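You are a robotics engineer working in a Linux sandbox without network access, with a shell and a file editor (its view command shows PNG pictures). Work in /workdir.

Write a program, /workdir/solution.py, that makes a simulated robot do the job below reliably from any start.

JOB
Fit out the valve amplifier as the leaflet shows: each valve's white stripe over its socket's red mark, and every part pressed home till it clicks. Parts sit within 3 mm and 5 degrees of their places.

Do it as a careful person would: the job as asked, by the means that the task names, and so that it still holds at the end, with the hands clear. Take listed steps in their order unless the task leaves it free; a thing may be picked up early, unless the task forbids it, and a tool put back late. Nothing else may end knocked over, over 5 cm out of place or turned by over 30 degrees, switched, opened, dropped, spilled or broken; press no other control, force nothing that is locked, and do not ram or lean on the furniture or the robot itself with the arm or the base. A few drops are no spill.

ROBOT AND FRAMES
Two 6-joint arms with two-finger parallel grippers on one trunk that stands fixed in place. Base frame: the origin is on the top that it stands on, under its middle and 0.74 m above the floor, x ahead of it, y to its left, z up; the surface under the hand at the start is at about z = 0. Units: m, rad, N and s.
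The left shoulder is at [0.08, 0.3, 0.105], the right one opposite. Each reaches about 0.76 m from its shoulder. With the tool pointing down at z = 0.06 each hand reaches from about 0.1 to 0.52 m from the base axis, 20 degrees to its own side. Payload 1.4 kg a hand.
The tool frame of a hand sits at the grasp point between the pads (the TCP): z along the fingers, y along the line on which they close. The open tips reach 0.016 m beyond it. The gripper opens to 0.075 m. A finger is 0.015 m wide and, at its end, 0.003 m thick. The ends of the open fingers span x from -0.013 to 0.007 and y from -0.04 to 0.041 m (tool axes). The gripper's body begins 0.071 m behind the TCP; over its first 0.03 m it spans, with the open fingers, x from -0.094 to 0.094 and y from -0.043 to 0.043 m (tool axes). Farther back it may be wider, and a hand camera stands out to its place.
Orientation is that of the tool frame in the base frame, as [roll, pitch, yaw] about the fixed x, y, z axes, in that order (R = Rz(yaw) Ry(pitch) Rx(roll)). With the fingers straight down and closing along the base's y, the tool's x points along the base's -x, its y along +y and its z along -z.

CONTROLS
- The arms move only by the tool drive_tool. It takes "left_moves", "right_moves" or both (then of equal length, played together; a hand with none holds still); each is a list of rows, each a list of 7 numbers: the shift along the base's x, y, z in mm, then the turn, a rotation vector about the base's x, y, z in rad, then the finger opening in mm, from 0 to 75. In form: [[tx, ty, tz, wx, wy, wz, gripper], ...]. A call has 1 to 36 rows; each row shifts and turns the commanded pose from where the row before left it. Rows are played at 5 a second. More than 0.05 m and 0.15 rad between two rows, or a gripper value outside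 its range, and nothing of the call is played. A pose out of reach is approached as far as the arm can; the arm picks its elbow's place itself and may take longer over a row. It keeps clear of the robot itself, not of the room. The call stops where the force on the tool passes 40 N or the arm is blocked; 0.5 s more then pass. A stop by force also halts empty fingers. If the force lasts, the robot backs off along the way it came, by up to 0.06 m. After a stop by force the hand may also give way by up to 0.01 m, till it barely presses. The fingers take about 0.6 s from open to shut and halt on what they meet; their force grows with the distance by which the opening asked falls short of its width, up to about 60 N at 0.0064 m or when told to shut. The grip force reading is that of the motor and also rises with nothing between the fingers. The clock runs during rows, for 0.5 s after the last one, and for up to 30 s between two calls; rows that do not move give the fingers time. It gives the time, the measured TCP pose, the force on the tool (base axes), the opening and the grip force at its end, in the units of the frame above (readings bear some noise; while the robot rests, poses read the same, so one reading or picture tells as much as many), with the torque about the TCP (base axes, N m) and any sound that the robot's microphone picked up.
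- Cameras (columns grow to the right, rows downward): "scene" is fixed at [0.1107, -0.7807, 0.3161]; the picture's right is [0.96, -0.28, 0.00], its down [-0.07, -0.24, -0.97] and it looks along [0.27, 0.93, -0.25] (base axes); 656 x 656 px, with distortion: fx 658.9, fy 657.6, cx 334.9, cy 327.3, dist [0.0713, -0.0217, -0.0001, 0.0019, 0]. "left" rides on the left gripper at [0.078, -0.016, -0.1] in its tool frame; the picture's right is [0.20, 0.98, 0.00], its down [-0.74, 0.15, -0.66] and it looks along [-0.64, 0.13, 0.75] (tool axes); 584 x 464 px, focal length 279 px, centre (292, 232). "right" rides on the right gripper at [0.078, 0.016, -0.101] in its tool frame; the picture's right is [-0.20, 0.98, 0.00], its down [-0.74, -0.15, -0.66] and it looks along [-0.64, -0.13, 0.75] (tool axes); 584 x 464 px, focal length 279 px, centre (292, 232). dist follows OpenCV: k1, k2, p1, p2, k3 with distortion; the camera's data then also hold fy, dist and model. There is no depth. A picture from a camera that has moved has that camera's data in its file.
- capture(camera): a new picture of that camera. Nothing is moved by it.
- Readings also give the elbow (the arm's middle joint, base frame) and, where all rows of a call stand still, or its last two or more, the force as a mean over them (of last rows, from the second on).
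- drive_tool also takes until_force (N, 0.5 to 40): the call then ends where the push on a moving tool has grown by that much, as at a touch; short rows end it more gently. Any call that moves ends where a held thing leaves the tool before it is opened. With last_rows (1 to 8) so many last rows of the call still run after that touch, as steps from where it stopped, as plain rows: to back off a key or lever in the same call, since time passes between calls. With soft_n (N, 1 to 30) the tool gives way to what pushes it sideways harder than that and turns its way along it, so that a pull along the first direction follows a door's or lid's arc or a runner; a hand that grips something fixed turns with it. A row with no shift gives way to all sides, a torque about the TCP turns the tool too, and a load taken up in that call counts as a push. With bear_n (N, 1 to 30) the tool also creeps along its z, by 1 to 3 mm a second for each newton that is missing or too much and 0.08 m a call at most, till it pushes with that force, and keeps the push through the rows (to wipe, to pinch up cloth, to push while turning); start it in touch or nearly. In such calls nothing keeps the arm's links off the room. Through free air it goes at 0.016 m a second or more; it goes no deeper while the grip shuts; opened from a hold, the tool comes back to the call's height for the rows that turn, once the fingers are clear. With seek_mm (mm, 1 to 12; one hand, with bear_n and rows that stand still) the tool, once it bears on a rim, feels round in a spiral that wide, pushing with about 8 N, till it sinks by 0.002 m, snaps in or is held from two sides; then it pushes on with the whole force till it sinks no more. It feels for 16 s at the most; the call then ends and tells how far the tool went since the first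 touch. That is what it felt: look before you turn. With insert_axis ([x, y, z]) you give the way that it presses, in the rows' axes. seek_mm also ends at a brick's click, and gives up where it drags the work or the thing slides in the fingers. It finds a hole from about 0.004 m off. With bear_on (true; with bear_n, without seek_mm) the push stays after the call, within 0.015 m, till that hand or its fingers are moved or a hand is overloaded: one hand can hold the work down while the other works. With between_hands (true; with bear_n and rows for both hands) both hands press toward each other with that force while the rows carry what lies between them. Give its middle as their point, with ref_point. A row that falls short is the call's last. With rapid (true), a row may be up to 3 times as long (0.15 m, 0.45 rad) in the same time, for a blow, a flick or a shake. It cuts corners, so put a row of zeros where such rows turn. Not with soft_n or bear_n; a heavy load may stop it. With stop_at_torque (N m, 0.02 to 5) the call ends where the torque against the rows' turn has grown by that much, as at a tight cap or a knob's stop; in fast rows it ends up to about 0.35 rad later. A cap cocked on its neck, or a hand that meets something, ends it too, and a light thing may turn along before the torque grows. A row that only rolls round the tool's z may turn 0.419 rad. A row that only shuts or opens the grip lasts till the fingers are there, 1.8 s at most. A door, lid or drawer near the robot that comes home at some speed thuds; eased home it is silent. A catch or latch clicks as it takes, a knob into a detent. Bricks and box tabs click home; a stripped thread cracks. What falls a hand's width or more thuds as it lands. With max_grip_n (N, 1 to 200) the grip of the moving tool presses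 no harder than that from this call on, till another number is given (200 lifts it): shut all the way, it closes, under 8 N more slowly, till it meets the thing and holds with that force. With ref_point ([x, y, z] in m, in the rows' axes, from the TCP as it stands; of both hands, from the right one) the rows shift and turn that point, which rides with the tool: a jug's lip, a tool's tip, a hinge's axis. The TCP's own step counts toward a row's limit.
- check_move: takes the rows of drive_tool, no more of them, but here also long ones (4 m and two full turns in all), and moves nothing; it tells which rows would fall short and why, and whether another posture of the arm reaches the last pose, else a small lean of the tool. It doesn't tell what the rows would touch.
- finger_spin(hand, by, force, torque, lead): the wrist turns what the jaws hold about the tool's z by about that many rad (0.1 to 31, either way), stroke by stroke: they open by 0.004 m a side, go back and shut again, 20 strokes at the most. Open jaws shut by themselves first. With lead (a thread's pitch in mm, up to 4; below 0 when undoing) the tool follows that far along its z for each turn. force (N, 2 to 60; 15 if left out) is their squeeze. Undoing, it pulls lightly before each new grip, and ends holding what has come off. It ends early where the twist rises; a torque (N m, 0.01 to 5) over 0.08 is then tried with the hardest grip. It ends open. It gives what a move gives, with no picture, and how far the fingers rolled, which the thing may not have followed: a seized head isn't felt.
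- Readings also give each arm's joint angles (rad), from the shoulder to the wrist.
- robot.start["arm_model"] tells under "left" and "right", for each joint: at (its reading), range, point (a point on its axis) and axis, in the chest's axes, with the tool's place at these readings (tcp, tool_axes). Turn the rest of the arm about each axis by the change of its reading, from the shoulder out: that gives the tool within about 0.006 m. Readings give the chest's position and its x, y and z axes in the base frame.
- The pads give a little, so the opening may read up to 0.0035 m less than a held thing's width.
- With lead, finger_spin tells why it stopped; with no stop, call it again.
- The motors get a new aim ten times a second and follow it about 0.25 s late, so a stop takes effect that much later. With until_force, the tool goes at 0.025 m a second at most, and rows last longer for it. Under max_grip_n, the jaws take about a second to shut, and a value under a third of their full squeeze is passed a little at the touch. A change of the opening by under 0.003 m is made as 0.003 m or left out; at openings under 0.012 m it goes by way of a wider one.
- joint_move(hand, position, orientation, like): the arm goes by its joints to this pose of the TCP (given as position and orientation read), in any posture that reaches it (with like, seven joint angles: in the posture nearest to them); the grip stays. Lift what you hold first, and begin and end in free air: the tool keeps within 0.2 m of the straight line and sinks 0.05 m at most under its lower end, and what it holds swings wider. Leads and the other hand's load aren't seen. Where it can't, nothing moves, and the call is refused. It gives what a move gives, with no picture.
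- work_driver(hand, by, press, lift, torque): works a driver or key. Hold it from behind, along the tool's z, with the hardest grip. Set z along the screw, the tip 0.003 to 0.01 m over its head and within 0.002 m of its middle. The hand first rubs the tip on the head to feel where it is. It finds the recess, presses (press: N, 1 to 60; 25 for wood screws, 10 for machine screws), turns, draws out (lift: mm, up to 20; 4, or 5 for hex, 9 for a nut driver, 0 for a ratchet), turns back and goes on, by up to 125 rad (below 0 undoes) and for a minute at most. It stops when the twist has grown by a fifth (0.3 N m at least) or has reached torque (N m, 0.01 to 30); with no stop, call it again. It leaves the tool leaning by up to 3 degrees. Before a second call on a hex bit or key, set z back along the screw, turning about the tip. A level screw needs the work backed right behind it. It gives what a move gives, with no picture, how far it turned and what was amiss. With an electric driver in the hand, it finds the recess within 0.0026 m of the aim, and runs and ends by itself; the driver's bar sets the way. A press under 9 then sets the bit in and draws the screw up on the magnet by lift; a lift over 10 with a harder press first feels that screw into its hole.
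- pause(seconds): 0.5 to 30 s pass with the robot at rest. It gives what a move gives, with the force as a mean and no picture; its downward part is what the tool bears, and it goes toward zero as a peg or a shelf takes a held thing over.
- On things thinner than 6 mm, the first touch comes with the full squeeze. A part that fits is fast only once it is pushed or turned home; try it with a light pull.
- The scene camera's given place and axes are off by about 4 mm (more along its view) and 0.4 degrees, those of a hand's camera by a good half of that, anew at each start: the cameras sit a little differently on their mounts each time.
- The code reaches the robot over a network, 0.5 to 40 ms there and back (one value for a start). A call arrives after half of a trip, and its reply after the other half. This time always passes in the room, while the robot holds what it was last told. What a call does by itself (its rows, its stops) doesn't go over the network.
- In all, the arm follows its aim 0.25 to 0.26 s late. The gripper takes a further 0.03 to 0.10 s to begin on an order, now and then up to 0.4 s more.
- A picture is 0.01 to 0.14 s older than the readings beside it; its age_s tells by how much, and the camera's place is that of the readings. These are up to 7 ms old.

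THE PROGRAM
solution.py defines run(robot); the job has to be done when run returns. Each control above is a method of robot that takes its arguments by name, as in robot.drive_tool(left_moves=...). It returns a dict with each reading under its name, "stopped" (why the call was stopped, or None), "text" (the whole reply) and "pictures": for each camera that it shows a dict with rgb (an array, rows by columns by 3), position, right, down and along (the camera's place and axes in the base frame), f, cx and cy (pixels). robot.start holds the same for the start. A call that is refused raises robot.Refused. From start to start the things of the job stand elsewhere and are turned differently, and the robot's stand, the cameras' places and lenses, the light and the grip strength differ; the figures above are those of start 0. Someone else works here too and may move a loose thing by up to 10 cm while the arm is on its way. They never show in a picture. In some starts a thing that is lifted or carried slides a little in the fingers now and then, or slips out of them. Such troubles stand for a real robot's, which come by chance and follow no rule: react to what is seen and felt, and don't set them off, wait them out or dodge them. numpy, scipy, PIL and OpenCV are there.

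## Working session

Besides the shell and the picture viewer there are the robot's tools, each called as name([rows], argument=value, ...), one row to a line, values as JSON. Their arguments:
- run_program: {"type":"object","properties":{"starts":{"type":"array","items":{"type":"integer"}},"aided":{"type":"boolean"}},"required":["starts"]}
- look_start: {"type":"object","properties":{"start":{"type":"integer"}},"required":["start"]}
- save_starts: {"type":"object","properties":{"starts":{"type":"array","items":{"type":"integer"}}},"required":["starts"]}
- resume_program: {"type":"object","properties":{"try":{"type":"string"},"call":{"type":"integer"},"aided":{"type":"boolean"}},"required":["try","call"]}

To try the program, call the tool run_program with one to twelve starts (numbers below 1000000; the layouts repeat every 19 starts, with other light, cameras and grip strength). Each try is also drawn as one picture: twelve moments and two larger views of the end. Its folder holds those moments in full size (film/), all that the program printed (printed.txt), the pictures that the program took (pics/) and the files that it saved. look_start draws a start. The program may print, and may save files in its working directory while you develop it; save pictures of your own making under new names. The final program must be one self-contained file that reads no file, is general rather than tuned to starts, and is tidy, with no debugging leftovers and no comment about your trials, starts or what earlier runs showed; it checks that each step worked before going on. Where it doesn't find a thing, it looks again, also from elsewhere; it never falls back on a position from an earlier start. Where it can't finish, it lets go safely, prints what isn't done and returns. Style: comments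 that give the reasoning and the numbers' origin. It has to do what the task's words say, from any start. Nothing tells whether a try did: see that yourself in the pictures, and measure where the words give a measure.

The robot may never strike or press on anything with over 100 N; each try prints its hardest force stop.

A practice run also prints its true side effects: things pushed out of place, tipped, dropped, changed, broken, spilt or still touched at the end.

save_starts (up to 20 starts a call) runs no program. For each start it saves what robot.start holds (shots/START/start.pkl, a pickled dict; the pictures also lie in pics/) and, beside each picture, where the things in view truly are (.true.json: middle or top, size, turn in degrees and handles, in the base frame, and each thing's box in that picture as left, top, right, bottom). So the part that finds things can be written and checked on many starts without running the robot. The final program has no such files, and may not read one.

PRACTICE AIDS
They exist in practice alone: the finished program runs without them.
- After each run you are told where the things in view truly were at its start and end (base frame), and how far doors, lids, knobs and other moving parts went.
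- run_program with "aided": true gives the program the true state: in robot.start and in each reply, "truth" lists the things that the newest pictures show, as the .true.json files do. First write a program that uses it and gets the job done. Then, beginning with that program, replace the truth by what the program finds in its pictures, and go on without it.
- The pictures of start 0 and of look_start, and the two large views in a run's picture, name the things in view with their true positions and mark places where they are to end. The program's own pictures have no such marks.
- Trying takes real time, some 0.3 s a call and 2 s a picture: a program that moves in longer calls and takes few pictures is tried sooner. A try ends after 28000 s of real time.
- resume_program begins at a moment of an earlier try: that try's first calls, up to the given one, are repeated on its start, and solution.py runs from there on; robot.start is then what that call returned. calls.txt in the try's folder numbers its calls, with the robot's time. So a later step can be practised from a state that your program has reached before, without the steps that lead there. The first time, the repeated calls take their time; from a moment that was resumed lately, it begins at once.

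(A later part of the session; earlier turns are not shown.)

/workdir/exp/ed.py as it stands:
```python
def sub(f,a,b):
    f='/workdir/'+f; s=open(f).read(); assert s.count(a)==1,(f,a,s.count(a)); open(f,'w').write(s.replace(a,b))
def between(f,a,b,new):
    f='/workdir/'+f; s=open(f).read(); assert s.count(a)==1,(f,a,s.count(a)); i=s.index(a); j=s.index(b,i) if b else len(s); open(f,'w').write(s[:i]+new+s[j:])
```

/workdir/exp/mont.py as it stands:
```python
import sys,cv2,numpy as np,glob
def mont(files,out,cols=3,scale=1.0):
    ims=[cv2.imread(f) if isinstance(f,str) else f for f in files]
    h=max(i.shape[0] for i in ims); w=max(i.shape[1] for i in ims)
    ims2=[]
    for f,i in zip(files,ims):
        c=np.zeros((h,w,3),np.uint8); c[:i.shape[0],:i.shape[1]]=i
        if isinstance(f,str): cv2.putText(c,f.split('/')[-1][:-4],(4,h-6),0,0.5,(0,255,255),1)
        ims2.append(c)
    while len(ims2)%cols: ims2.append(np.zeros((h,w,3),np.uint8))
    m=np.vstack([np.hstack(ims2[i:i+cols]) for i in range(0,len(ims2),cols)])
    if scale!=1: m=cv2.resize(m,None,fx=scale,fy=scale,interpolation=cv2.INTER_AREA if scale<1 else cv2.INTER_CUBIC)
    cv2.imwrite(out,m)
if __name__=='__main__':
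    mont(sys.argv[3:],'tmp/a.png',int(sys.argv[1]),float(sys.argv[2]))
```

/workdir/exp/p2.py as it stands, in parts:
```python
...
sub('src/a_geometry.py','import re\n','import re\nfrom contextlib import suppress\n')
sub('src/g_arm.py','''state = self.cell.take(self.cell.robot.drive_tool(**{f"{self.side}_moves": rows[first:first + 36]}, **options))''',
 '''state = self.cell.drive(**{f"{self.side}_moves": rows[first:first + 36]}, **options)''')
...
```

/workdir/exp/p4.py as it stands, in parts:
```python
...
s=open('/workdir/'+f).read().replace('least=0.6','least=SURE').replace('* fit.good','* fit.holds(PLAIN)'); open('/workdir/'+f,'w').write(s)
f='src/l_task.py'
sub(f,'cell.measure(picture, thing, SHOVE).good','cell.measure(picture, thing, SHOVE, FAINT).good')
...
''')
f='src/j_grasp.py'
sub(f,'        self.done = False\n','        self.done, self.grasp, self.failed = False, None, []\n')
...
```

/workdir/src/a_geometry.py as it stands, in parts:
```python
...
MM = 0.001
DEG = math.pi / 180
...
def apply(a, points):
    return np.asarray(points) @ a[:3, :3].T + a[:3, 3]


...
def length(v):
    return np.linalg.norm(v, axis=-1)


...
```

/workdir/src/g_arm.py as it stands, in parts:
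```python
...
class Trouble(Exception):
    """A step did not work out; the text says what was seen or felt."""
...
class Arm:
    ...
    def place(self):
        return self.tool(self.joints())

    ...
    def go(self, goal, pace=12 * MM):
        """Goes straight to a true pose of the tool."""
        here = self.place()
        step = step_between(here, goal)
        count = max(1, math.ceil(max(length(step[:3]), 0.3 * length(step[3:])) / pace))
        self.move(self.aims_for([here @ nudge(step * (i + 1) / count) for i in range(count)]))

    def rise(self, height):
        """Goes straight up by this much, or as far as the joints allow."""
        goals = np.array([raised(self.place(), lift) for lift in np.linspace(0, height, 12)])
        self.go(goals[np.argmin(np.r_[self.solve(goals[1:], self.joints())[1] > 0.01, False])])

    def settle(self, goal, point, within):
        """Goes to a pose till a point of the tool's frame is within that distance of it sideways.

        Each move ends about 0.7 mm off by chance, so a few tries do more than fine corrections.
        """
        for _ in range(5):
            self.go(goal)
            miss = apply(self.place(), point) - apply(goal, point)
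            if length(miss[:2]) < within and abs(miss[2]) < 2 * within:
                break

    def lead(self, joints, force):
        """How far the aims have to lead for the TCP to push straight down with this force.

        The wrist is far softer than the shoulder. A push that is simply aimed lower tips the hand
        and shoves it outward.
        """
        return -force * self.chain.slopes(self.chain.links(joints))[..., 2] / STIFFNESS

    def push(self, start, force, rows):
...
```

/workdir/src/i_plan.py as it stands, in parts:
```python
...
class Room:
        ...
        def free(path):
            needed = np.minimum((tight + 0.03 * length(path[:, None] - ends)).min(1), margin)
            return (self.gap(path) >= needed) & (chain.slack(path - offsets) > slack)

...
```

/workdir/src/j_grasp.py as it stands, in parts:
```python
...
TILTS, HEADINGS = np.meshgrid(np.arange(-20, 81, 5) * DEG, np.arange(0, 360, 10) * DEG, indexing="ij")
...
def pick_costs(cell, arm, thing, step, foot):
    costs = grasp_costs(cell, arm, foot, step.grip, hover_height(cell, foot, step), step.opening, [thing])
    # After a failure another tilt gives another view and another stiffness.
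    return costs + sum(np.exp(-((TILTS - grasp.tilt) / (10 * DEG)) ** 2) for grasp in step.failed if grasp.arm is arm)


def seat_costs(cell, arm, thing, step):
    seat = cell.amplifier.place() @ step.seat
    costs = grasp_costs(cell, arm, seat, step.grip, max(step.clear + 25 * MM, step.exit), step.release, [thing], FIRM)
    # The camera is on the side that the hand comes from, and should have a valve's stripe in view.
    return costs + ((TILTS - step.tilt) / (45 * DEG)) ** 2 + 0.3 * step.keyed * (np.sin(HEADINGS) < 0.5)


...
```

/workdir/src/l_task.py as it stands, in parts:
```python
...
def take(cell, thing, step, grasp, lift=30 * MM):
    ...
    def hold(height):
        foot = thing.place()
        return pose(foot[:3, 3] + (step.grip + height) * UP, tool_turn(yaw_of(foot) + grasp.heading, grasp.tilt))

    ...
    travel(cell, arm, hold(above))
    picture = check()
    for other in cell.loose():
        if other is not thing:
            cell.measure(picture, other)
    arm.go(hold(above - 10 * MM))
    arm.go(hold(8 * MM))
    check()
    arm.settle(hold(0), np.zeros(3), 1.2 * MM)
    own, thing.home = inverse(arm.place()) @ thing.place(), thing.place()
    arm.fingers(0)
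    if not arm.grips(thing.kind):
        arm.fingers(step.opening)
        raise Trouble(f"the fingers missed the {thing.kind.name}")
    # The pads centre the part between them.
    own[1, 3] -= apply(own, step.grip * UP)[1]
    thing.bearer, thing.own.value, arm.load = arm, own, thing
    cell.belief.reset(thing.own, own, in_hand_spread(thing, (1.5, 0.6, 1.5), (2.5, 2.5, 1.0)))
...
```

```bash
cd /workdir && cat src/k_search.py src/c_hand.py; cat exp/dev.py
```

```text
# ---------------------------------------------------------------- looking for things

def area_of(low, high, pitch):
    x, y = np.meshgrid(*(np.arange(a, b + pitch / 2, pitch) for a, b in zip(low, high)), indexing="ij")
    return np.stack([x, y, np.zeros_like(x)], -1)


# The part of the table that the hands reach, and the part that both of them reach.
TABLE, MIDDLE = ((-0.14, -0.5), (0.62, 0.52)), ((0.14, -0.22), (0.5, 0.32))


def lookouts(arm):
    """Tool poses all round an arm's foot, high enough to pass over what stands on the table."""
    around, out, turn, tilt = (grid.ravel() for grid in np.meshgrid(
        arm.sign * np.arange(-120, 41, 16) * DEG, [0.14, 0.2, 0.26, 0.32], np.arange(-90, 91, 30) * DEG,
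        np.array([-22, -8, 6, 20]) * DEG))
    return poses(arm.base + np.c_[out * np.cos(around), out * np.sin(around), np.full(len(out), 0.195)],
                 tool_turn(around + turn, tilt))


def scan(cell, picture, maps, kind, grid, yaw=0.0, thing=None, block=16):
    """Scores a kind's outline at each point of a grid: the share on edges, and the share in view."""
    out = np.zeros((2, *grid.shape[:2]))
    back = inverse(picture.camera())
    for i in range(0, grid.shape[0], block):
        for k in range(0, grid.shape[1], block):
            points = grid[i:i + block, k:k + block]
            some = apply(back, points[::5, ::5] + 0.02 * UP)
            if not (picture.shows(picture.pixels(some)) & (length(some) < 0.6)).any():
                continue
            # Within a block the outline hardly changes, so that of its middle is shifted about.
            place = upright(*points.mean((0, 1)), yaw)
            eye = inverse(back @ place)[:3, 3]
            table, whole = cell.outline(kind, place, picture.neighbour, thing)(eye), Outline(eye)
            kind.draw(whole)
            thin = 1 + len(table) // 130
            shifts = (points - place[:3, 3]).reshape(-1, 3) @ back[:3, :3].T
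            scores = np.reshape(maps.score(table[::thin], back @ place, shifts), (2, *points.shape[:2]))
            out[:, i:i + block, k:k + block] = scores * thin / whole.table()[:, 9].sum()
    return out


def amplifier_in(cell, picture):
    """The amplifier's pose on the table and in the camera's frame, if the picture shows it well.

    The two may disagree, since the camera may still be degrees off.
    """
    grid, yaws, maps = area_of(*MIDDLE, 8 * MM), np.arange(0, 360, 6) * DEG, EdgeMaps(picture, 4)
    found, in_sight = np.swapaxes([scan(cell, picture, maps, AMPLIFIER, grid, yaw, cell.amplifier) for yaw in yaws], 0, 1)
    scores, fits = found / (in_sight + 0.3), []
    for _ in range(4):
        turn, i, k = np.unravel_index(np.argmax(scores), scores.shape)
        place = upright(*grid[i, k], yaws[turn])
        outline = cell.outline(AMPLIFIER, place, picture.neighbour, cell.amplifier)
        fits.append((search_outline(picture, outline, inverse(picture.camera()) @ place, spread_of(10, 3)), place))
        scores[(np.abs(wrap(yaws - yaws[turn])) < 0.4)[:, None, None] & (length(grid - grid[i, k]) < 0.04)] = 0
    # The amplifier's outline turned by half a turn has a share of up to 0.56.
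    fit, place = max(fits, key=lambda pair: pair[0].found * pair[0].share)
    return (place, fit.place) if fit.share > 0.63 and fit.found > 150 else None


def stripe_in(cell, picture, valve):
    """How far a valve's white stripe stands out in a picture (about 1 if clearly), and its yaw."""
    kind, camera = valve.kind, picture.camera()
    outline = cell.outline(kind, valve.place(), picture.neighbour, valve)
    fit = search_outline(picture, outline, inverse(camera) @ valve.place(), spread_of(3, np.array([0.7, 0.7, 0.1])))
    angles = np.arange(0, 360, 2) * DEG
    out = np.c_[np.sin(angles), -np.cos(angles), np.zeros(len(angles))]
    points = MM * (kind.radius * out[:, None] + np.linspace(3, kind.base - 3, 7)[:, None] * UP)
    pixels = picture.pixels(apply(fit.place, points))
    others = [screen.moved(thing.place()) for thing in cell.things if thing is not valve for screen in thing.kind.screens]
    clear = ~hidden(others, camera[:3, 3], apply(valve.place(), points[:, 3])) & picture.shows(pixels).all(1)
    clear &= out @ unit(inverse(fit.place)[:3, 3]) > 0.25
    # White is bright in all three colours, and the stripe is 14 degrees wide and runs all the way up.
    white = np.quantile(picture.sample(pixels).min(-1), 0.25, axis=1)
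    beside = np.maximum(np.roll(white, 9), np.roll(white, -9))
    contrast = (white - beside) / (beside + 30) * clear * np.roll(clear, 9) * np.roll(clear, -9) * fit.holds(PLAIN)
    best = np.argmax(contrast)
    weights = np.maximum(contrast - contrast[best] / 2, 0) * (out @ out[best] > 0.9) + 1e-9
    return contrast[best], yaw_of(valve.place()) + np.angle(weights @ np.exp(1j * angles))


class Search:
    """The pictures taken since the parts last moved, and what they show."""

    def __init__(self, cell):
        self.cell, self.pictures, self.scans = cell, [], {}
        self.grid = area_of(*TABLE, 3 * MM)

    @staticmethod
    def clarity(arm, camera, points, screens=()):
        """How well each point shows from a camera pose: 1 up to 0.3 m, 0 out of sight."""
        seen = apply(inverse(camera), points)
        shows = arm.blank.shows(arm.blank.pixels(seen), 15) & ~hidden(screens, camera[:3, 3], points)
        return shows * np.minimum(0.3 / length(seen), 1) ** 3

    def look_at(self, points, weights=1.0, arms=None):
        """Takes a picture from a new side, of as many as can be of the points least seen so far."""
        cell, points = self.cell, points.reshape(-1, 3)
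        screens = [screen.moved(thing.place()) for thing in cell.things for screen in thing.kind.screens]
        need = weights * np.ones(len(points))
        for picture in self.pictures:
            need *= 0.25 ** self.clarity(picture.arm, picture.camera(), points, screens)
        eyes = np.reshape([picture.camera()[:3, 3] for picture in self.pictures], (-1, 3))

        def worth(view, screens=()):
            arm, tool = view
            camera = tool @ arm.lens.value
            return need @ self.clarity(arm, camera, points, screens) * length(eyes - camera[:3, 3]).min(initial=0.1)
        views = []
        for arm in arms or cell.arms:
            tools = lookouts(arm)
            joints, slack = arm.solve(tools)
            free = np.flatnonzero(slack > 0.12)
            free = free[Room(cell, arm, 0.0, postures=cell.other(arm).parked).gap(joints[free]) > 18 * MM]
            views += [(arm, tool) for tool in tools[free]]
        arm, tool = max(sorted(views, key=worth)[-60:], key=lambda view: worth(view, screens))
        park(cell, cell.other(arm))
        arm.order = 0.0
        travel(cell, arm, tool)
        self.pictures.append(Shot(cell, arm))
        return self.pictures[-1]

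    def sight(self, picture):
        """Learns from the amplifier, if it shows where it is expected or elsewhere."""
        cell = self.cell
        if cell.amplifier and cell.measure(picture, cell.amplifier, least=SURE).good:
            return True
        found = amplifier_in(cell, picture)
        if found is None:
            return False
        spread = spread_of(np.array([20, 20, 0.3]), np.array([0.1, 0.1, 6]))
        if not cell.amplifier:
            cell.amplifier = cell.add(AMPLIFIER, found[0], spread)
        elif picture.arm.calibrations:
            cell.belief.reset(cell.amplifier.own, found[0], spread)
        return cell.measure(picture, cell.amplifier, least=SURE, start=found[1]).good

    def amplifier(self):
        """Finds the amplifier, and sees to it that each arm has been calibrated by two views of it."""
        cell, arms = self.cell, self.cell.arms
        deck = area_of((-0.11, -0.08), (0.11, 0.08), 0.04) + AMPLIFIER.DECK * MM * UP
        for _ in range(14):
            points = apply(cell.amplifier.place(), deck) if cell.amplifier else area_of(*MIDDLE, 0.04) + 0.05 * UP
            picture = self.look_at(points, arms=arms)
            if self.sight(picture):
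                picture.arm.calibrations += 1
                arms = [arm for arm in (picture.arm, cell.other(picture.arm)) if arm.calibrations < 2][:1]
                if not arms:
                    return
        raise Trouble("the amplifier is not to be seen")

    def evidence(self, kind):
        """For each point of the table, what all pictures together say for a kind standing there."""
        grid, total = self.grid + kind.stands * MM * UP, 0.0
        for picture in self.pictures:
            if (kind, picture) not in self.scans:
                found, in_sight = scan(self.cell, picture, EdgeMaps(picture, 2), kind, grid)
                # The pictures may disagree by some millimetres.
                excess = cv2.dilate(found - kind.chance * in_sight, np.ones((5, 5)))
                self.scans[kind, picture] = excess * np.minimum(0.35 / length(grid - picture.camera()[:3, 3]), 1) ** 2
            total = total + self.scans[kind, picture]
        taken = Room.POST[:1] + [solid for thing in self.cell.things for solid in thing.solids()]
        for solid in taken:
            total[solid.distance(grid + 0.01 * UP) < (kind.widest - 4) * MM] = 0
        total = cv2.blur(total, (3, 3))
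        if kind in (BRASS_KNOB, SILVER_KNOB):
            # An empty stand looks much like a knob, but at least as much like itself.
            total[cv2.dilate(self.evidence(STAND), np.ones((11, 11))) > 0.7 * total] = 0
        return total

    def part(self, kind):
        """Looks till one more part of a kind stands out, closer where there may be one."""
        cell, table = self.cell, area_of(*TABLE, 0.04).reshape(-1, 3)
        out = np.min([length(table - arm.base) for arm in cell.arms], 0)
        table = table[(0.08 < out) & (out < 0.52)]
        # The parts came in sets, so one is likelier near the others.
        likely = 1 + 4 * sum(np.exp(-(length(table - thing.place()[:3, 3]) / 0.14) ** 2) for thing in cell.loose())
        for looks in range(20):
            evidence = self.evidence(kind)
            best = np.unravel_index(np.argmax(evidence), evidence.shape)
            spot = self.grid[best] + kind.stands * MM * UP
            rival = evidence[length(self.grid - self.grid[best]) > 0.04].max()
            # Other things gather up to 0.15, a grey part on a grey table sometimes no more. After
            # some further looks it is enough that nothing else comes near.
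            if evidence[best] > 0.3 or looks >= 4 and evidence[best] > max(0.1, 2.5 * rival):
                break
            picture = self.look_at(np.vstack([table, spot + kind.height * MM / 2 * UP]),
                                   np.r_[likely * np.ones(len(table)), 2000 * max(evidence[best] - 0.07, 0)])
            cell.measure(picture, cell.amplifier, least=SURE)
        else:
            raise Trouble(f"no {kind.name} is to be seen")
        keyed = isinstance(kind, Valve)
        thing = cell.add(kind, pose(spot), spread_of(np.array([5, 5, 0.4 if keyed else 2]), 0.2))
        views = sorted(self.pictures, key=lambda picture: -self.scans[kind, picture][best])[:3]
        for picture in views:
            cell.measure(picture, thing)
        if keyed:
            cell.add(STAND, raised(thing.place(), -STAND.height * MM), spread_of(3, 0.2))
        return thing

    def on_seat(self, step, thing):
        """Whether a part that has left the hand over its seat stands there, though not home."""
        cell, found, expected = self.cell, 0.0, 1.0
        place = cell.amplifier.place() @ raised(step.seat, step.mouth / 2)
        spread = spread_of(np.array([1.5, 1.5, step.mouth / 2 / MM]), np.array([1.5, 1.5, 4]))
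        cell.belief.reset(thing.own, place, spread)
        for _ in range(3):
            picture = self.look_at(apply(place, thing.kind.height * MM * UP))
            cell.measure(picture, cell.amplifier, least=SURE)
            fit = cell.measure(picture, thing, least=0.5)
            found, expected = found + fit.found, expected + fit.expected
        if found < 0.5 * expected:
            cell.things.remove(thing)
        return thing in cell.things

    def stripe(self, valve):
        """Finds a valve's yaw. A gleam may pass for the stripe in one picture, but not in two."""
        cell, sightings = self.cell, {}
        around = np.arange(0, 360, 30) * DEG
        points = apply(valve.place(), MM * np.c_[20 * np.cos(around), 20 * np.sin(around), np.full(12, 6)])
        for _ in range(8):
            for picture in self.pictures:
                if picture not in sightings:
                    sightings[picture] = stripe_in(cell, picture, valve)
            contrast, yaws = np.array(list(sightings.values())).T
            agree = np.abs(wrap(yaws[:, None] - yaws)) < 10 * DEG
            votes = agree @ np.clip(contrast - 0.2, 0, 0.5)
            if votes.max() > 0.7:
                chosen = agree[np.argmax(votes)] & (contrast > 0.2)
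                yaw = np.angle(contrast[chosen] @ np.exp(1j * yaws[chosen]))
                valve.own.value = upright(*valve.place()[:3, 3], yaw)
                cell.belief.reset(valve.own, valve.own.value, spread_of(np.array([2, 2, 0.4]), np.array([0.2, 0.2, 4])))
                for picture in np.array(list(sightings))[chosen]:
                    cell.measure(picture, valve)
                return
            guess = yaws[np.argmax(votes)] - math.pi / 2 - yaw_of(valve.place())
            self.look_at(points, 1 + 100 * votes.max() * (np.cos(around - guess) > 0.8))
        raise Trouble(f"the stripe of a {valve.kind.name} is not to be seen")


def survey(cell, steps):
    """Finds the amplifier and the parts for these steps, whatever was believed before."""
    for arm in cell.arms:
        park(cell, arm)
    strays = [thing for thing in cell.loose() if steps[0].over_seat(cell, thing)]
    # Stands that are empty stay where they are; the others are found again with their valves.
    stands = [stand for stand in cell.things if stand.kind is STAND and
              all(length((stand.place() - thing.place())[:2, 3]) > 30 * MM for thing in cell.loose())]
    cell.things = [thing for thing in cell.things if thing is cell.amplifier or thing.bearer] + strays + stands
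    search = Search(cell)
    search.amplifier()
    strays = [thing for thing in strays if search.on_seat(steps[0], thing)]
    # The parts that are easiest to tell come first, so that they can't be taken for the others.
    for kind in (GUARD, LARGE_VALVE, SMALL_VALVE, CAN, BRASS_KNOB, SILVER_KNOB):
        for step in steps[len(strays):]:
            if step.kind is kind:
                search.part(kind)
    for thing in cell.loose():
        if isinstance(thing.kind, Valve) and thing not in strays:
            search.stripe(thing)


# ---------------------------------------------------------------- the hand's shape
# In tool axes and millimetres, from square-on pictures of the gripper. A finger is a wedge: its
# edge on the camera's side is straight, the other sweeps back to the body.
# Rows: z, least x, greatest x, thickness.
FINGER = np.array([[16, -5, 7, 3], [0, -21, 8, 7], [-20, -39, 9, 12], [-40, -62, 9, 20],
                   [-51, -94, 10, 27], [-66, -94, 10, 27]], float)
BODY = (-94, 8, 47, -92, -64)


def finger_corners(side, opening, slices=FINGER):
    inner = opening / MM / 2
    return MM * np.array([[x, side * (inner + out), z] for z, low, high, thick in slices
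                          for x in (low, high) for out in (0, thick)])


def mask_own_hand(picture, camera_in_tool, opening, margin=5):
    """Marks the part of a hand camera's picture that the gripper itself fills."""
    low, high, half, back, front = BODY
    body = MM * np.array([[x, y, z] for x in (low, high) for y in (-half - 8, half + 8) for z in (back - 20, front)])
    pieces = [body] + [finger_corners(side, opening, FINGER[i:i + 2])
                       for side in (-1, 1) for i in range(len(FINGER) - 1)]
    filled = np.zeros_like(picture.open)
    for piece in pieces:
        pixels = picture.pixels(apply(inverse(camera_in_tool), piece))
        cv2.fillConvexPoly(filled, cv2.convexHull(np.rint(pixels).astype(np.int32)), 1)
    picture.open = 1 - cv2.dilate(filled, cv2.getStructuringElement(cv2.MORPH_ELLIPSE, (2 * margin + 1,) * 2))


def finger_balls(opening):
    """Rows of centre and radius of balls that fill both fingers."""
    rows, z = [], FINGER[0, 0] - 2
    while z > FINGER[-1, 0]:
        low, high, thick = (np.interp(-z, -FINGER[:, 0], FINGER[:, i]) for i in (1, 2, 3))
        radius = max(thick / 2, 2.5)
        for x in np.linspace(low + 0.7 * radius, high - 0.7 * radius, 2 + int((high - low) / radius / 2.2)):
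            rows += [[x, side * (opening / MM / 2 + thick / 2), z, radius] for side in (-1, 1)]
        z -= 1.4 * radius
    return MM * np.array(rows)


def palm_balls(camera):
    """The same for the gripper's body, its motor, and the camera on its stalk."""
    rows = [[x, y, -78, 16] for x in np.linspace(-82, -4, 5) for y in np.linspace(-35, 35, 4)]
    rows += [[-82, 0, -100, 16]] + [[-44, 0, z, 32] for z in (-110, -135, -160, -185)]
    eye = camera / MM + [7, 0, -6]
    rows += [[*eye, 18]] + [[*(eye + share * ([-14, 0, -120] - eye)), 8] for share in np.linspace(0.2, 1, 6)]
    return MM * np.array(rows)
import pickle, time as _time, traceback
np.set_printoptions(precision=1,suppress=True,linewidth=200)
_LOG=open('log.txt','w')
def say(*a): print(*a,file=_LOG,flush=True)
def overlay(picture,items,S=2,gamma=0.7):
    im=cv2.resize(((picture.rgb[...,::-1]/255)**gamma*255).astype(np.uint8),None,fx=S,fy=S,interpolation=cv2.INTER_CUBIC)
    for table,place in items:
        s=EdgeSearch(picture,table,place,3)
        if not len(s.points): continue
        gap,tr=s.pull(s.shift(place),0.8)
        for p,t in zip(s.pixels,tr):
            cv2.circle(im,tuple(np.rint(((p+0.5)*S-0.5)*8).astype(int)),8,(0,255,0) if t>0.6 else (0,0,255),-1,cv2.LINE_AA,3)
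    return np.ascontiguousarray(im[::-1,::-1])
def lean_of(a): return math.acos(min(1.0,a[2,2]))
U6=np.array([1e3]*3+[57.3]*3)
class Spy:
    def __init__(s,robot): s.r=robot; s.Refused=robot.Refused; s.start=robot.start; s.n=0; s.truth=robot.start.get('truth'); s.pics=[]; s.calls=[]; s.last=robot.start
    def __getattr__(s,name):
        def call(**k):
            r=getattr(s.r,name)(**k); s.n+=1
            if r.get('truth'): s.truth=r['truth']
            s.calls.append((name,k,r))
            if name=='capture': s.pics.append((s.n,k['camera'],r,s.last))
            else:
                s.last=r
                h='left' if 'left_moves' in k or k.get('hand')=='left' else 'right'
                extra={a:b for a,b in r.items() if not a.startswith(('left_','right_','chest')) and 'joints allow' not in a and a not in('text','time','truth','pictures','stops so far') and b}
                say('  #%d'%s.n,h[0],len(k.get(h+'_moves',[])),np.array(r[h+'_position'])*1e3,'F',np.array(r.get(h+'_mean force',r[h+'_wrist_force'])),'w%.1f'%(r[h+'_gripper_width']*1e3),extra or '')
            return r
        return call
    def save(s): pickle.dump(s.pics,open('log.pkl','wb')); pickle.dump([(n,k,r) for n,k,r in s.calls if n!='capture'],open('moves.pkl','wb'))
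NAMES={'amplifier':'valve amplifier','large valve':'large valve','small valve':'small valve','guard':'valve guard','shield can':'shield can','brass knob':'balance knob','silver knob':'volume knob'}
def true_place(t,kind):
    z=t['foot_top_z'][0]+(0.014 if isinstance(kind,Valve) else 0)
    return upright(*t['centre'][:2],z,t['yaw']*DEG)
def truth_of(cell,thing):
    c=[t for t in cell.robot.truth or [] if t['name']==NAMES.get(thing.kind.name)]
    if not c: return None
    return min(c,key=lambda t: length(np.array(t['centre'][:2])-thing.place()[:2,3]))
def fmt(P): return '%s y%.1f l%.1f'%(P[:3,3]*1e3,yaw_of(P)/DEG,lean_of(P)/DEG)
def from_truth(cell):
    out={}
    for kind in (AMPLIFIER,LARGE_VALVE,SMALL_VALVE,GUARD,CAN,BRASS_KNOB,SILVER_KNOB):
        out[kind]=[cell.add(kind,true_place(t,kind),spread_of(np.array([0.4,0.4,0.4]),np.array([0.2,0.2,1 if kind is not GUARD else 3]))) for t in sorted(cell.robot.truth,key=lambda t:t['centre'][0]) if t['name']==NAMES[kind.name]]
    return out
#HOOKS
def hook(owner,name,after=None,before=None):
    old=owner[name] if isinstance(owner,dict) else getattr(owner,name)
    def new(*a,**k):
        if before: before(*a,**k)
        r=old(*a,**k)
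        if after: after(r,*a,**k)
        return r
    if isinstance(owner,dict): owner[name]=new
    else: setattr(owner,name,new)
G=globals(); DEV={}
def _pre(cell,p,t,*a,**k): DEV['was']=inverse(p.camera())@t.place(); DEV['cell']=cell
def _m(f,cell,p,t,*a,**k):
    tr=truth_of(cell,t) if t.kind.name in NAMES else None
    rel=''; step=DEV.get('step')
    if isinstance(t.bearer,Arm) and step is not None:
        rel='rel '+fmt(inverse(cell.amplifier.place()@step.seat)@t.place())
        ta=truth_of(cell,cell.amplifier)
        if ta: DEV['amp']=true_place(ta,AMPLIFIER)
        if tr and 'amp' in DEV: rel+=' T '+str((inverse(DEV['amp']@step.seat)@true_place(tr,t.kind))[:3,3]*1e3)+' y%.0f l%s'%(wrap(tr['yaw']*DEG-yaw_of(DEV['amp']))/DEG,tr['tilt'])
    elif tr: rel=fmt(t.place())+' | T %s %s %s'%(np.rint(np.array(tr['centre'][:2]+tr['foot_top_z'][:1])*1e3),tr['yaw'],tr['tilt'])
    else: rel=fmt(t.place())
    if f.found>0: say('  see #%d'%p.n,p.arm.side[0],t.kind.name[:9],'%.2f %.0f'%(f.share,f.found),'' if f.good else 'BAD','sur',step_between(DEV['was'],f.place)*U6,rel)
    p.items=getattr(p,'items',[])+[(cell.outline(t.kind,t.place(),p.neighbour,t)(inverse(f.place)[:3,3]),f.place)]
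    if DEV.get('shown') is not None and DEV['shown'] is not p: flush()
    DEV['shown']=p
def flush():
    p=DEV.get('shown')
    if p is not None: cv2.imwrite('ov_%03d.jpg'%p.n,overlay(p,p.items))
hook(Cell,'measure',_m,_pre)
hook(Shot,'__init__',lambda r,s,cell,arm:setattr(s,'n',cell.robot.n))
hook(Cell,'find_fingers',lambda r,c,a:say('fingers',a.side,r))
hook(G,'fit_part',before=lambda cell,step:(DEV.update(step=step),say('=====',step.name,'t=%.0f'%cell.state['time'])))
hook(G,'take',before=lambda cell,thing,step,g,**k:say('== take',g.arm.side,'cost %.1f tilt %.0f heading %.0f put %.0f'%(g.cost,g.tilt/DEG,g.heading/DEG,g.put_heading/DEG)))
hook(G,'twist',before=lambda cell,v,step,angle,g:say('== twist',angle/DEG))
hook(G,'bare_spots',lambda r,cell:say('== relay spots',len(r),r[:4,:2].ravel()*1e3))
hook(Seating,'call_helper',lambda r,s:len(s.eyes)<2 and say('== no helper'))
hook(G,'amplifier_in',lambda r,c,p:say('== amp',None if r is None else fmt(r[0])))
hook(G,'stripe_in',lambda r,c,p,v:r[0]>0.1 and say('  stripe #%d'%p.n,v.kind.name[:5],'%.0f %.2f %.0f'%(v.place()[0,3]*1e3,r[0],wrap(r[1])/DEG)))
def _ev(r,s,kind):
    if kind is STAND: return
    i=np.unravel_index(np.argmax(r),r.shape); say('  evid',kind.name[:6],len(s.pictures),'%.2f'%r[i],s.grid[i][:2]*1e3,'rival %.2f'%r[length(s.grid-s.grid[i])>0.04].max())
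hook(Search,'evidence',_ev)
hook(Seating,'note_rim',before=lambda s:say('   rim',fmt(s.offset()),'depth %.1f'%(s.depth()*1e3)))
hook(Seating,'enter',lambda r,s:say('   in',fmt(s.offset()),'depth %.1f'%(s.depth()*1e3)))
hook(Seating,'regrip',before=lambda s:say('== regrip'))
hook(Trouble,'__init__',before=lambda s,*a:say('== TROUBLE',a,[f.name for f in traceback.extract_stack()[4:-2] if f.name!='new']))
def _quit(r,s,*a):
    if isinstance(s,NoWay): return
    DEV['troubles']=DEV.get('troubles',0)+1
    if 'to be seen' in a[0] or DEV['troubles']>3: raise KeyError(a[0])
hook(Trouble,'__init__',_quit)
_run=run
def run(robot):
    robot=Spy(robot); t=_time.process_time()
    try: _run(robot)
    except KeyError as e: print('QUIT',e)
    finally:
        robot.save(); flush(); import resource; say('== cpu %.0f %d'%(_time.process_time()-t,resource.getrusage(0).ru_maxrss//1000))
```

```bash
cd /workdir && awk '/===== volume/{f=1} f' runs/035_start141/log.txt | head -120; ls runs/035_start141 runs/035_start141/film
```

```text
===== volume knob t=525
== take right cost 2.2 tilt 5 heading 30 put 270
  #279 l 5 [337.5  79.5 130.1] F [-0.3 -0.3 -1.1] w32.8 
  #280 l 17 [266.  388.9 267.2] F [-0.4 -0.5 -3.7] w32.8 
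  #281 r 5 [229.4  55.2 202.1] F [-0.2 -1.7 -1.9] w52.6 
  #282 r 20 [ 225.8 -354.2   71.8] F [0.1 1.5 1. ] w52.6 
  #283 r 3 [ 224.1 -353.6   53. ] F [-1.1  0.  -0.2] w52.6 
  see #284 r silver kn 0.74 57  sur [-0.  -0.1 -1.2  1.   0.2 -0. ] [ 232.8 -353.1    0.5] y-0.0 l0.1 | T [ 226. -357.    0.] 5.0 1
  #285 r 3 [ 223.6 -353.4   40.1] F [0.2 0.  0.3] w52.6 
  #286 r 3 [ 223.2 -353.8   27.8] F [0.3 0.1 2.6] w52.6 
  see #287 r silver kn 0.68 52  sur [-0.9 -0.1  0.5  0.6  0.3 -0. ] [ 232.6 -353.2    0.7] y0.0 l0.2 | T [ 226. -357.    0.] 5.0 1
  #288 r 2 [ 223.3 -354.2   27.3] F [-0.5  0.7 11.6] w52.6 
  #289 r 2 [ 223.7 -354.    27.1] F [-1.8  0.7 14.9] w52.6 
  #290 r 2 [ 223.9 -354.3   27. ] F [ 0.3 -0.7 17.8] w52.6 
  #291 r 2 [ 224.  -354.1   26.9] F [ 1.1 -0.4 18.5] w52.6 
  #292 r 2 [ 224.  -354.2   26.7] F [ 1.  -0.7 22.9] w52.6 
  #293 r 2 [ 222.6 -353.3   26.9] F [-0.1  0.1 22.5] w30.7 
  #294 r 4 [ 224.1 -353.2   40.4] F [ 0.  -0.3 -0.5] w30.7 
  see #295 r silver kn 0.75 58  sur [ 0.8  0.1 -1.3  0.6  0.3  0. ] rel [153.8 387.  -36.4] y162.7 l0.9 T [152.9 384.7 -36. ] y171 l1
== TROUBLE ('the volume knob has slid in the fingers',) ['run', 'fit_part', 'take', 'check_hold']
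  #296 r 3 [ 224.8 -354.    50. ] F [-1.4  0.3 -1. ] w30.7 
  #297 r 5 [ 225.5 -353.7   50.3] F [-0.6 -0.3  0.3] w30.7 
  see #298 r silver kn 0.70 54  sur [ 0.4  0.1 -0.6  0.2  0.   0. ] rel [152.3 388.  -26.3] y162.9 l0.7 T [151.3 386.2 -26. ] y171 l1
  #299 r 3 [ 224.5 -354.    28.3] F [ 0.2 -0.1  0.5] w30.7 
  #300 r 6 [ 224.8 -353.8   27.6] F [ 1.1 -0.3  6.7] w30.7 
  #301 r 6 [ 224.9 -353.5   27.5] F [ 0.5 -0.7  7.8] w30.7 
  #302 r 6 [ 224.9 -353.5   27.5] F [ 1.  -0.6  8. ] w30.7 
  #303 r 9 [ 224.7 -354.2   27.7] F [-1.3  0.6  4.5] w30.7 
  #304 r 3 [ 224.7 -353.3   27.9] F [0.8 0.2 1.7] w30.7 
  #305 r 2 [ 224.9 -353.5   28. ] F [ 0.9 -0.7  0.7] w40.6 
  #306 r 4 [ 225.7 -354.1   45.2] F [-0.1  0.  -0.6] w40.6 
  #307 r 3 [ 225.6 -354.4   61.4] F [ 1.  -0.1 -1.1] w40.6 
  #308 r 13 [ 255.5 -401.7  262.9] F [ 0.7 -0.2  0.1] w40.6 
  #309 l 19 [251.3 126.7 197.1] F [0.  0.3 1.6] w0.0 
  see #310 l amplifier 0.74 286  sur [ 0.7 -0.2  0.1 -0.1 -0.2 -0. ] [319.6  19.4   0. ] y-163.5 l0.1 | T [316.  12.   0.] -164.0 0
  evid silver 1 0.03 [ 511. -137.] rival 0.02
  #311 l 19 [267.7 390.2 269.4] F [-0.7 -0.5 -2.1] w0.0 
  #312 r 26 [ 81.5   3.  191.9] F [0.5 1.1 1.5] w0.0 
  see #313 r amplifier 0.81 45  sur [ 0.  -0.6 -1.1  0.4  0.2 -0.2] [319.6  19.4   0. ] y-163.5 l0.1 | T [316.  12.   0.] -164.0 0
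  evid silver 2 0.03 [ 511. -137.] rival 0.02
  #314 r 23 [ 240.5 -225.3  190.8] F [0.3 0.  0.5] w0.0 
  see #315 r amplifier 0.60 68 BAD sur [ 1.4  2.1 -2.6  0.8 -0.6 -0.2] [319.6  19.4   0. ] y-163.5 l0.1 | T [316.  12.   0.] -164.0 0
  evid silver 3 0.17 [ 232. -356.] rival 0.01
  #316 r 9 [ 253.1 -330.9  189.5] F [0.  1.1 0.2] w0.0 
  evid silver 4 0.36 [ 232. -356.] rival 0.01
  see #317 r silver kn 0.78 55  sur [ 1.9  3.3 -1.9 -0.1  0.2  0. ] [ 233.6 -352.7    1. ] y-0.0 l0.0 | T [ 227. -357.    0.] 7.0 0
  see #315 r silver kn 0.74 57  sur [-0.7  1.1  0.2 -0.3  0.2  0. ] [ 233.5 -352.3    1.1] y-0.0 l0.1 | T [ 227. -357.    0.] 7.0 0
  see #310 l silver kn 0.57 44  sur [ 0.   0.9 -2.5  0.  -0.   0. ] [ 233.6 -352.2    0.8] y-0.0 l0.1 | T [ 227. -357.    0.] 7.0 0
===== volume knob t=599
== take right cost 3.3 tilt 5 heading 260 put 270
  #318 r 14 [ 229.2 -352.8   71.4] F [ 0.4 -0.5 -0.3] w53.4 
  #319 r 3 [ 228.9 -353.4   50.7] F [-0.3  0.2  1.3] w53.4 
  see #320 r silver kn 0.67 51  sur [-0.2  0.2 -0.6  0.1  0.7  0. ] [ 233.7 -352.1    0.5] y-0.0 l0.1 | T [ 227. -357.    0.] 7.0 0
  #321 r 2 [ 229.9 -353.7   39.2] F [0.7 0.5 0.5] w53.4 
  #322 r 3 [ 230.  -353.3   28.9] F [-1.5  1.   4.3] w53.3 
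  see #323 r silver kn 0.73 56  sur [0.  0.3 0.2 0.1 0.6 0. ] [ 233.7 -352.     0.6] y-0.0 l0.2 | T [ 227. -357.    0.] 7.0 0
  #324 r 2 [ 237.9 -356.5   24.6] F [-1.4  1.3  8. ] w53.3 
  #325 r 2 [ 237.8 -356.8   24.6] F [-2.2  1.6  9.1] w53.3 
  #326 r 2 [ 237.7 -356.6   24.1] F [-1.5  2.3 11.2] w53.3 
  #327 r 2 [ 237.9 -356.3   23.9] F [-1.4  3.2 11.8] w53.3 
  #328 r 2 [ 237.8 -356.    23.1] F [-2.   1.7 13.6] w53.3 
  #329 r 2 [ 239.7 -355.9   21.6] F [-1.3  1.5 12.6] w30.7 
  #330 r 4 [ 230.3 -352.    37.2] F [ 0.7  0.5 -0.8] w30.7 
  see #331 r silver kn 0.59 45  sur [-0.2 -1.8 -0.9  0.9 -1.3  0.1] rel [152.9 384.8 -35.8] y163.4 l3.4 T [151.4 383.  -36. ] y170 l4
== TROUBLE ('the volume knob has slid in the fingers',) ['run', 'fit_part', 'take', 'check_hold']
  #332 r 3 [ 223.7 -349.6   48. ] F [-0.8  0.5 -1.3] w30.7 
  #333 r 5 [ 226.7 -352.4   48.2] F [-0.3  0.4 -0.4] w30.7 
  see #334 r silver kn 0.60 46  sur [-0.  -0.7 -0.9  0.2 -0.6  0. ] rel [156.4 386.1 -24.5] y163.1 l1.2 T [154.6 383.1 -24. ] y169 l2
  #335 r 3 [ 227.1 -351.4   24.7] F [ 0.2 -0.2  0.7] w30.7 
  #336 r 2 [ 228.  -351.    24.4] F [ 0.2 -0.4 -0.5] w30.7 
  #337 r 2 [ 228.9 -351.5   24.3] F [ 0.  -0.2  0.2] w30.7 
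  #338 r 2 [ 229.4 -351.9   24.5] F [ 0.8 -0.3  0. ] w30.7 
  #339 r 2 [ 229.3 -352.1   25.5] F [-0.1  0.8  0. ] w30.7 
  #340 r 6 [ 227.6 -352.8   22.6] F [ 0.6 -0.8  1. ] w30.7 
  #341 r 6 [ 227.6 -353.2   22.4] F [0.6 0.1 4.6] w30.7 
  #342 r 6 [ 227.6 -353.2   22.4] F [ 0.6 -0.3  4.3] w30.7 
  #343 r 9 [ 229.4 -353.3   22.8] F [0.8 0.6 0.1] w30.7 
  #344 r 3 [ 229.5 -352.9   22.8] F [-0.6  0.   0.6] w30.7 
  #345 r 2 [ 229.1 -352.    22.9] F [-0.6 -0.5 -0.6] w40.6 
  #346 r 4 [ 228.  -353.4   45.1] F [-1.   0.9 -2. ] w40.6 
  #347 r 3 [ 227.6 -352.8   64.7] F [-0.7  0.   1. ] w40.6 
  #348 r 16 [ 254.8 -400.1  263.3] F [ 0.7  0.7 -0.7] w40.6 
  #349 l 21 [198.1  84.6 196.6] F [0.8 0.  1.2] w0.0 
  see #350 l amplifier 0.74 302  sur [ 1.  -0.7 -0.1 -0.1 -0.4  0. ] [319.5  19.2   0.1] y-163.5 l0.1 | T [316.  12.   0.] -164.0 0
  evid silver 1 0.04 [ 430. -116.] rival 0.02
  #351 l 21 [267.2 389.4 266.5] F [ 0.1  0.7 -0.4] w0.0 
  #352 r 22 [ 82.7   2.1 190.9] F [ 0.6 -0.6 -0.7] w0.0 
  see #353 r amplifier 0.71 112  sur [ 0.1  0.5 -1.   0.5  0.3 -0.6] [319.4  19.2   0.1] y-163.5 l0.1 | T [316.  12.   0.] -164.0 0
  evid silver 2 0.04 [ 430. -116.] rival 0.02
  #354 r 19 [ 241.3 -224.9  192.4] F [0.8 0.2 0.6] w0.0 
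  see #355 r amplifier 0.60 70  sur [ 1.4  1.8 -2.4  0.8 -0.5 -0.1] [319.4  19.2   0.1] y-163.5 l0.1 | T [316.  12.   0.] -164.0 0
  evid silver 3 0.17 [ 232. -353.] rival 0.02
  #356 r 9 [ 252.8 -328.8  192. ] F [0.4 0.2 0.6] w0.0 
  evid silver 4 0.35 [ 232. -347.] rival 0.02
  see #357 r silver kn 0.78 53  sur [ 0.3 -3.5 -2.3 -0.1  0.3  0. ] [ 232.1 -349.8    1. ] y-0.0 l0.0 | T [ 225. -355.    0.] 5.0 0
  see #355 r silver kn 0.73 56  sur [-0.7  0.7  0.7 -0.1  0.3  0. ] [ 232.  -349.6    1.2] y-0.0 l0.1 | T [ 225. -355.    0.] 5.0 0
===== volume knob t=668
  #358 r 19 [  74.7 -113.9  189.5] F [ 0.6 -0.1  0.6] w0.0 
  #360 r 17 [ 253.  -396.6  262.8] F [-0.3  1.  -1.5] w0.0 
  #361 l 15 [112.3 109.4 196.9] F [ 0.7 -0.5  0.6] w0.0 
== relay spots 16 [ 110.  100.  110.  130.  170. -140.  140.  -80.]
== take right cost 0.0 tilt 35 heading 290 put 100
  #363 l 15 [266.7 391.1 268.2] F [ 0.4 -2.  -0.6] w0.0 
  #364 r 12 [ 227.3 -354.7   68.5] F [1.7 0.  0.8] w52.8 
  #365 r 3 [ 229.2 -355.3   48.9] F [ 0.1 -0.9  0.4] w52.8 
  see #366 r silver kn 0.52 40  sur [ 0.1 -0.9 -0.3 -0.3  0.4 -0. ] [ 232.1 -349.9    1. ] y-0.0 l0.1 | T [ 225. -355.    0.] 5.0 0
  #367 r 2 [ 228.2 -355.6   39.3] F [0.  0.1 1.1] w52.8 
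  #368 r 3 [ 228.  -354.5   24.7] F [ 0.  -0.3  1.1] w52.8 
  see #369 r silver kn 0.55 43  sur [ 0.1 -1.4 -0.8  0.7  0.7 -0. ] [ 232.2 -350.3    0.8] y-0.0 l0.2 | T [ 225. -355.    0.] 5.0 0
  #370 r 2 [ 228.3 -355.4   15.5] F [-0.2 -0.7  1.6] w52.8 
  #371 r 2 [ 228.2 -355.9   15.5] F [ 0.5 -0.1 -0.5] w52.8 
  #372 r 2 [ 227.1 -357.5   15.2] F [-1.3 -0.1 -2.6] w52.8 
  #373 r 2 [ 227.4 -357.1   14.6] F [-0.1  0.2  0.7] w52.8 
  #374 r 2 [ 227.6 -356.8   14.8] F [ 0.1 -0.2 -0.1] w52.8 
  #375 r 2 [ 228.5 -356.8   15.8] F [-0.5  0.  -0.3] w30.7 
  #376 r 4 [ 227.1 -359.2   43. ] F [-0.4  1.5 -1.9] w30.7 
  see #377 r silver kn 0.47 36  sur [-0.  -2.  -1.9  0.6  0.3 -0. ] rel [155.  388.4 -21.9] y163.7 l0.6 T [154.4 386.3 -22. ] y169 l0
  #378 r 32 [117.7  80.   65.5] F [ 0.2 -1.4 -0.9] w30.7 
  #379 r 3 [118.5  85.5  49.2] F [ 0.5  0.2 -0.7] w30.7 
  see #380 r silver kn 0.65 50  sur [ 0.1 -0.4 -0.2  0.2 -0.6  0.1] rel [137.2 -82.2 -15. ] y-27.0 l0.3 T [135.7 -81.7 -17. ] y-21 l1
runs/035_start141:
calls.txt
film
film.png
log.pkl
log.txt
moves.pkl
ov_008.jpg
ov_010.jpg
ov_013.jpg
ov_015.jpg
ov_018.jpg
ov_020.jpg
ov_023.jpg
ov_025.jpg
ov_028.jpg
ov_031.jpg
ov_033.jpg
ov_036.jpg
ov_038.jpg
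ov_041.jpg
ov_045.jpg
ov_049.jpg
ov_050.jpg
ov_057.jpg
ov_058.jpg
ov_071.jpg
ov_074.jpg
ov_081.jpg
ov_085.jpg
ov_086.jpg
ov_091.jpg
ov_092.jpg
ov_109.jpg
ov_112.jpg
ov_120.jpg
ov_124.jpg
ov_125.jpg
ov_132.jpg
ov_133.jpg
ov_146.jpg
ov_149.jpg
ov_153.jpg
ov_157.jpg
ov_158.jpg
ov_165.jpg
ov_166.jpg
ov_180.jpg
ov_183.jpg
ov_187.jpg
ov_191.jpg
ov_192.jpg
ov_197.jpg
ov_198.jpg
ov_212.jpg
ov_215.jpg
ov_222.jpg
ov_226.jpg
ov_227.jpg
ov_234.jpg
ov_235.jpg
ov_249.jpg
ov_252.jpg
ov_260.jpg
ov_265.jpg
ov_266.jpg
ov_269.jpg
ov_270.jpg
ov_284.jpg
ov_287.jpg
ov_295.jpg
ov_298.jpg
ov_310.jpg
ov_313.jpg
ov_315.jpg
ov_317.jpg
ov_320.jpg
ov_323.jpg
ov_331.jpg
ov_334.jpg
ov_350.jpg
ov_353.jpg
ov_355.jpg
ov_357.jpg
ov_366.jpg
ov_369.jpg
ov_377.jpg
ov_380.jpg
ov_393.jpg
ov_398.jpg
ov_401.jpg
ov_406.jpg
ov_410.jpg
ov_411.jpg
ov_414.jpg
ov_415.jpg
pics
printed.txt
solution.py

runs/035_start141/film:
00_0s.png
01_38s.png
02_104s.png
03_132s.png
04_170s.png
05_212s.png
06_271s.png
07_336s.png
08_420s.png
09_519s.png
10_652s.png
11_796s.png
```

```bash
cd /workdir && python3 exp/mont.py 2 0.6 runs/035_start141/ov_287.jpg runs/035_start141/ov_323.jpg runs/035_start141/ov_317.jpg runs/035_start141/film/10_652s.png; cat runs/035_start141/printed.txt | cut -c1-400 | tail -30
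```

```text
Looking again, since the volume knob has slid in the fingers.
Looking again, since the volume knob has slid in the fingers.
All parts have clicked home.
```

View /workdir/tmp/a.png

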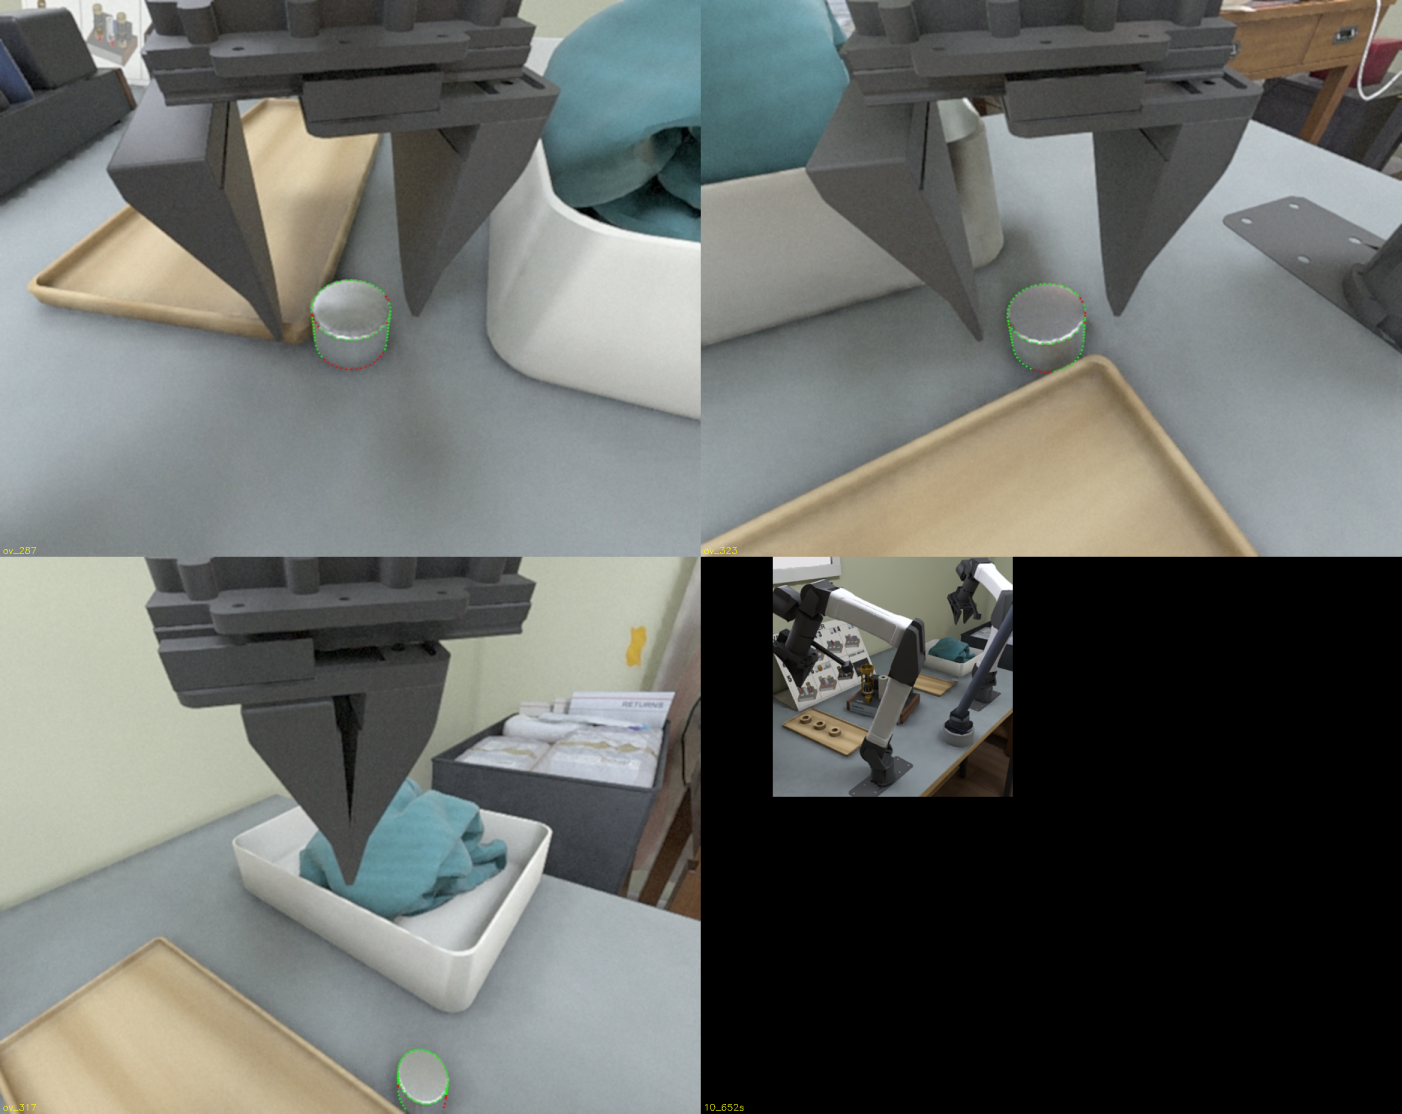

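```bash
cd /workdir/exp && cat > e1.py <<'EOF'
from ed import *
between('src/g_arm.py','    def settle(self, goal, point, within):','    def lead(self',
'''    def settle(self, goal, point, within):
        """Goes to a pose till a point of the tool's frame is within that distance of it sideways.

        Each move ends about 0.7 mm off by chance, so a few tries do more than fine corrections.
        Two that end over 3 mm off mean that the hand is held up. Returns whether it is free.
        """
        lag, far_off = self.lag, 0
        for _ in range(5):
            self.go(goal)
            miss = apply(self.place(), point) - apply(goal, point)
            far_off += length(miss) > 3 * MM
            if far_off == 2:
                self.lag = lag
                return False
            if length(miss[:2]) < within and abs(miss[2]) < 2 * within:
                break
        return True

''')
sub('src/l_task.py','''    arm.settle(hold(0), np.zeros(3), 1.2 * MM)
    own, thing.home''','''    if not arm.settle(hold(0), np.zeros(3), 1.2 * MM):
        arm.rise(above)
        raise Trouble(f"the hand has met something beside the {step.name}")
    own, thing.home''')
between('src/j_grasp.py','    # After a failure another tilt','def seat_costs',
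'''    # After a failure, another tilt gives another view and stiffness, and another heading may take
    # the fingers past something unseen, such as the rim of a tray.
    for grasp in step.failed:
        costs = costs + np.exp(-((TILTS - grasp.tilt) / (10 * DEG)) ** 2) * (grasp.arm is arm)
        costs = costs + 2 * np.cos(HEADINGS - grasp.heading) ** 4 * (not step.keyed)
    return costs


''')
EOF
cat ed.py; python3 e1.py; cd ..; sed -n '/def settle/,/def lead/p' src/g_arm.py; sed -n '/def pick_costs/,/def seat_costs/p' src/j_grasp.py
```

```text
def sub(f,a,b):
    f='/workdir/'+f; s=open(f).read(); assert s.count(a)==1,(f,a,s.count(a)); open(f,'w').write(s.replace(a,b))
def between(f,a,b,new):
    f='/workdir/'+f; s=open(f).read(); assert s.count(a)==1,(f,a,s.count(a)); i=s.index(a); j=s.index(b,i) if b else len(s); open(f,'w').write(s[:i]+new+s[j:])
    def settle(self, goal, point, within):
        """Goes to a pose till a point of the tool's frame is within that distance of it sideways.

        Each move ends about 0.7 mm off by chance, so a few tries do more than fine corrections.
        Two that end over 3 mm off mean that the hand is held up. Returns whether it is free.
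        """
        lag, far_off = self.lag, 0
        for _ in range(5):
            self.go(goal)
            miss = apply(self.place(), point) - apply(goal, point)
            far_off += length(miss) > 3 * MM
            if far_off == 2:
                self.lag = lag
                return False
            if length(miss[:2]) < within and abs(miss[2]) < 2 * within:
                break
        return True

    def lead(self, joints, force):
def pick_costs(cell, arm, thing, step, foot):
    costs = grasp_costs(cell, arm, foot, step.grip, hover_height(cell, foot, step), step.opening, [thing])
    # After a failure, another tilt gives another view and stiffness, and another heading may take
    # the fingers past something unseen, such as the rim of a tray.
    for grasp in step.failed:
        costs = costs + np.exp(-((TILTS - grasp.tilt) / (10 * DEG)) ** 2) * (grasp.arm is arm)
        costs = costs + 2 * np.cos(HEADINGS - grasp.heading) ** 4 * (not step.keyed)
    return costs


def seat_costs(cell, arm, thing, step):
```

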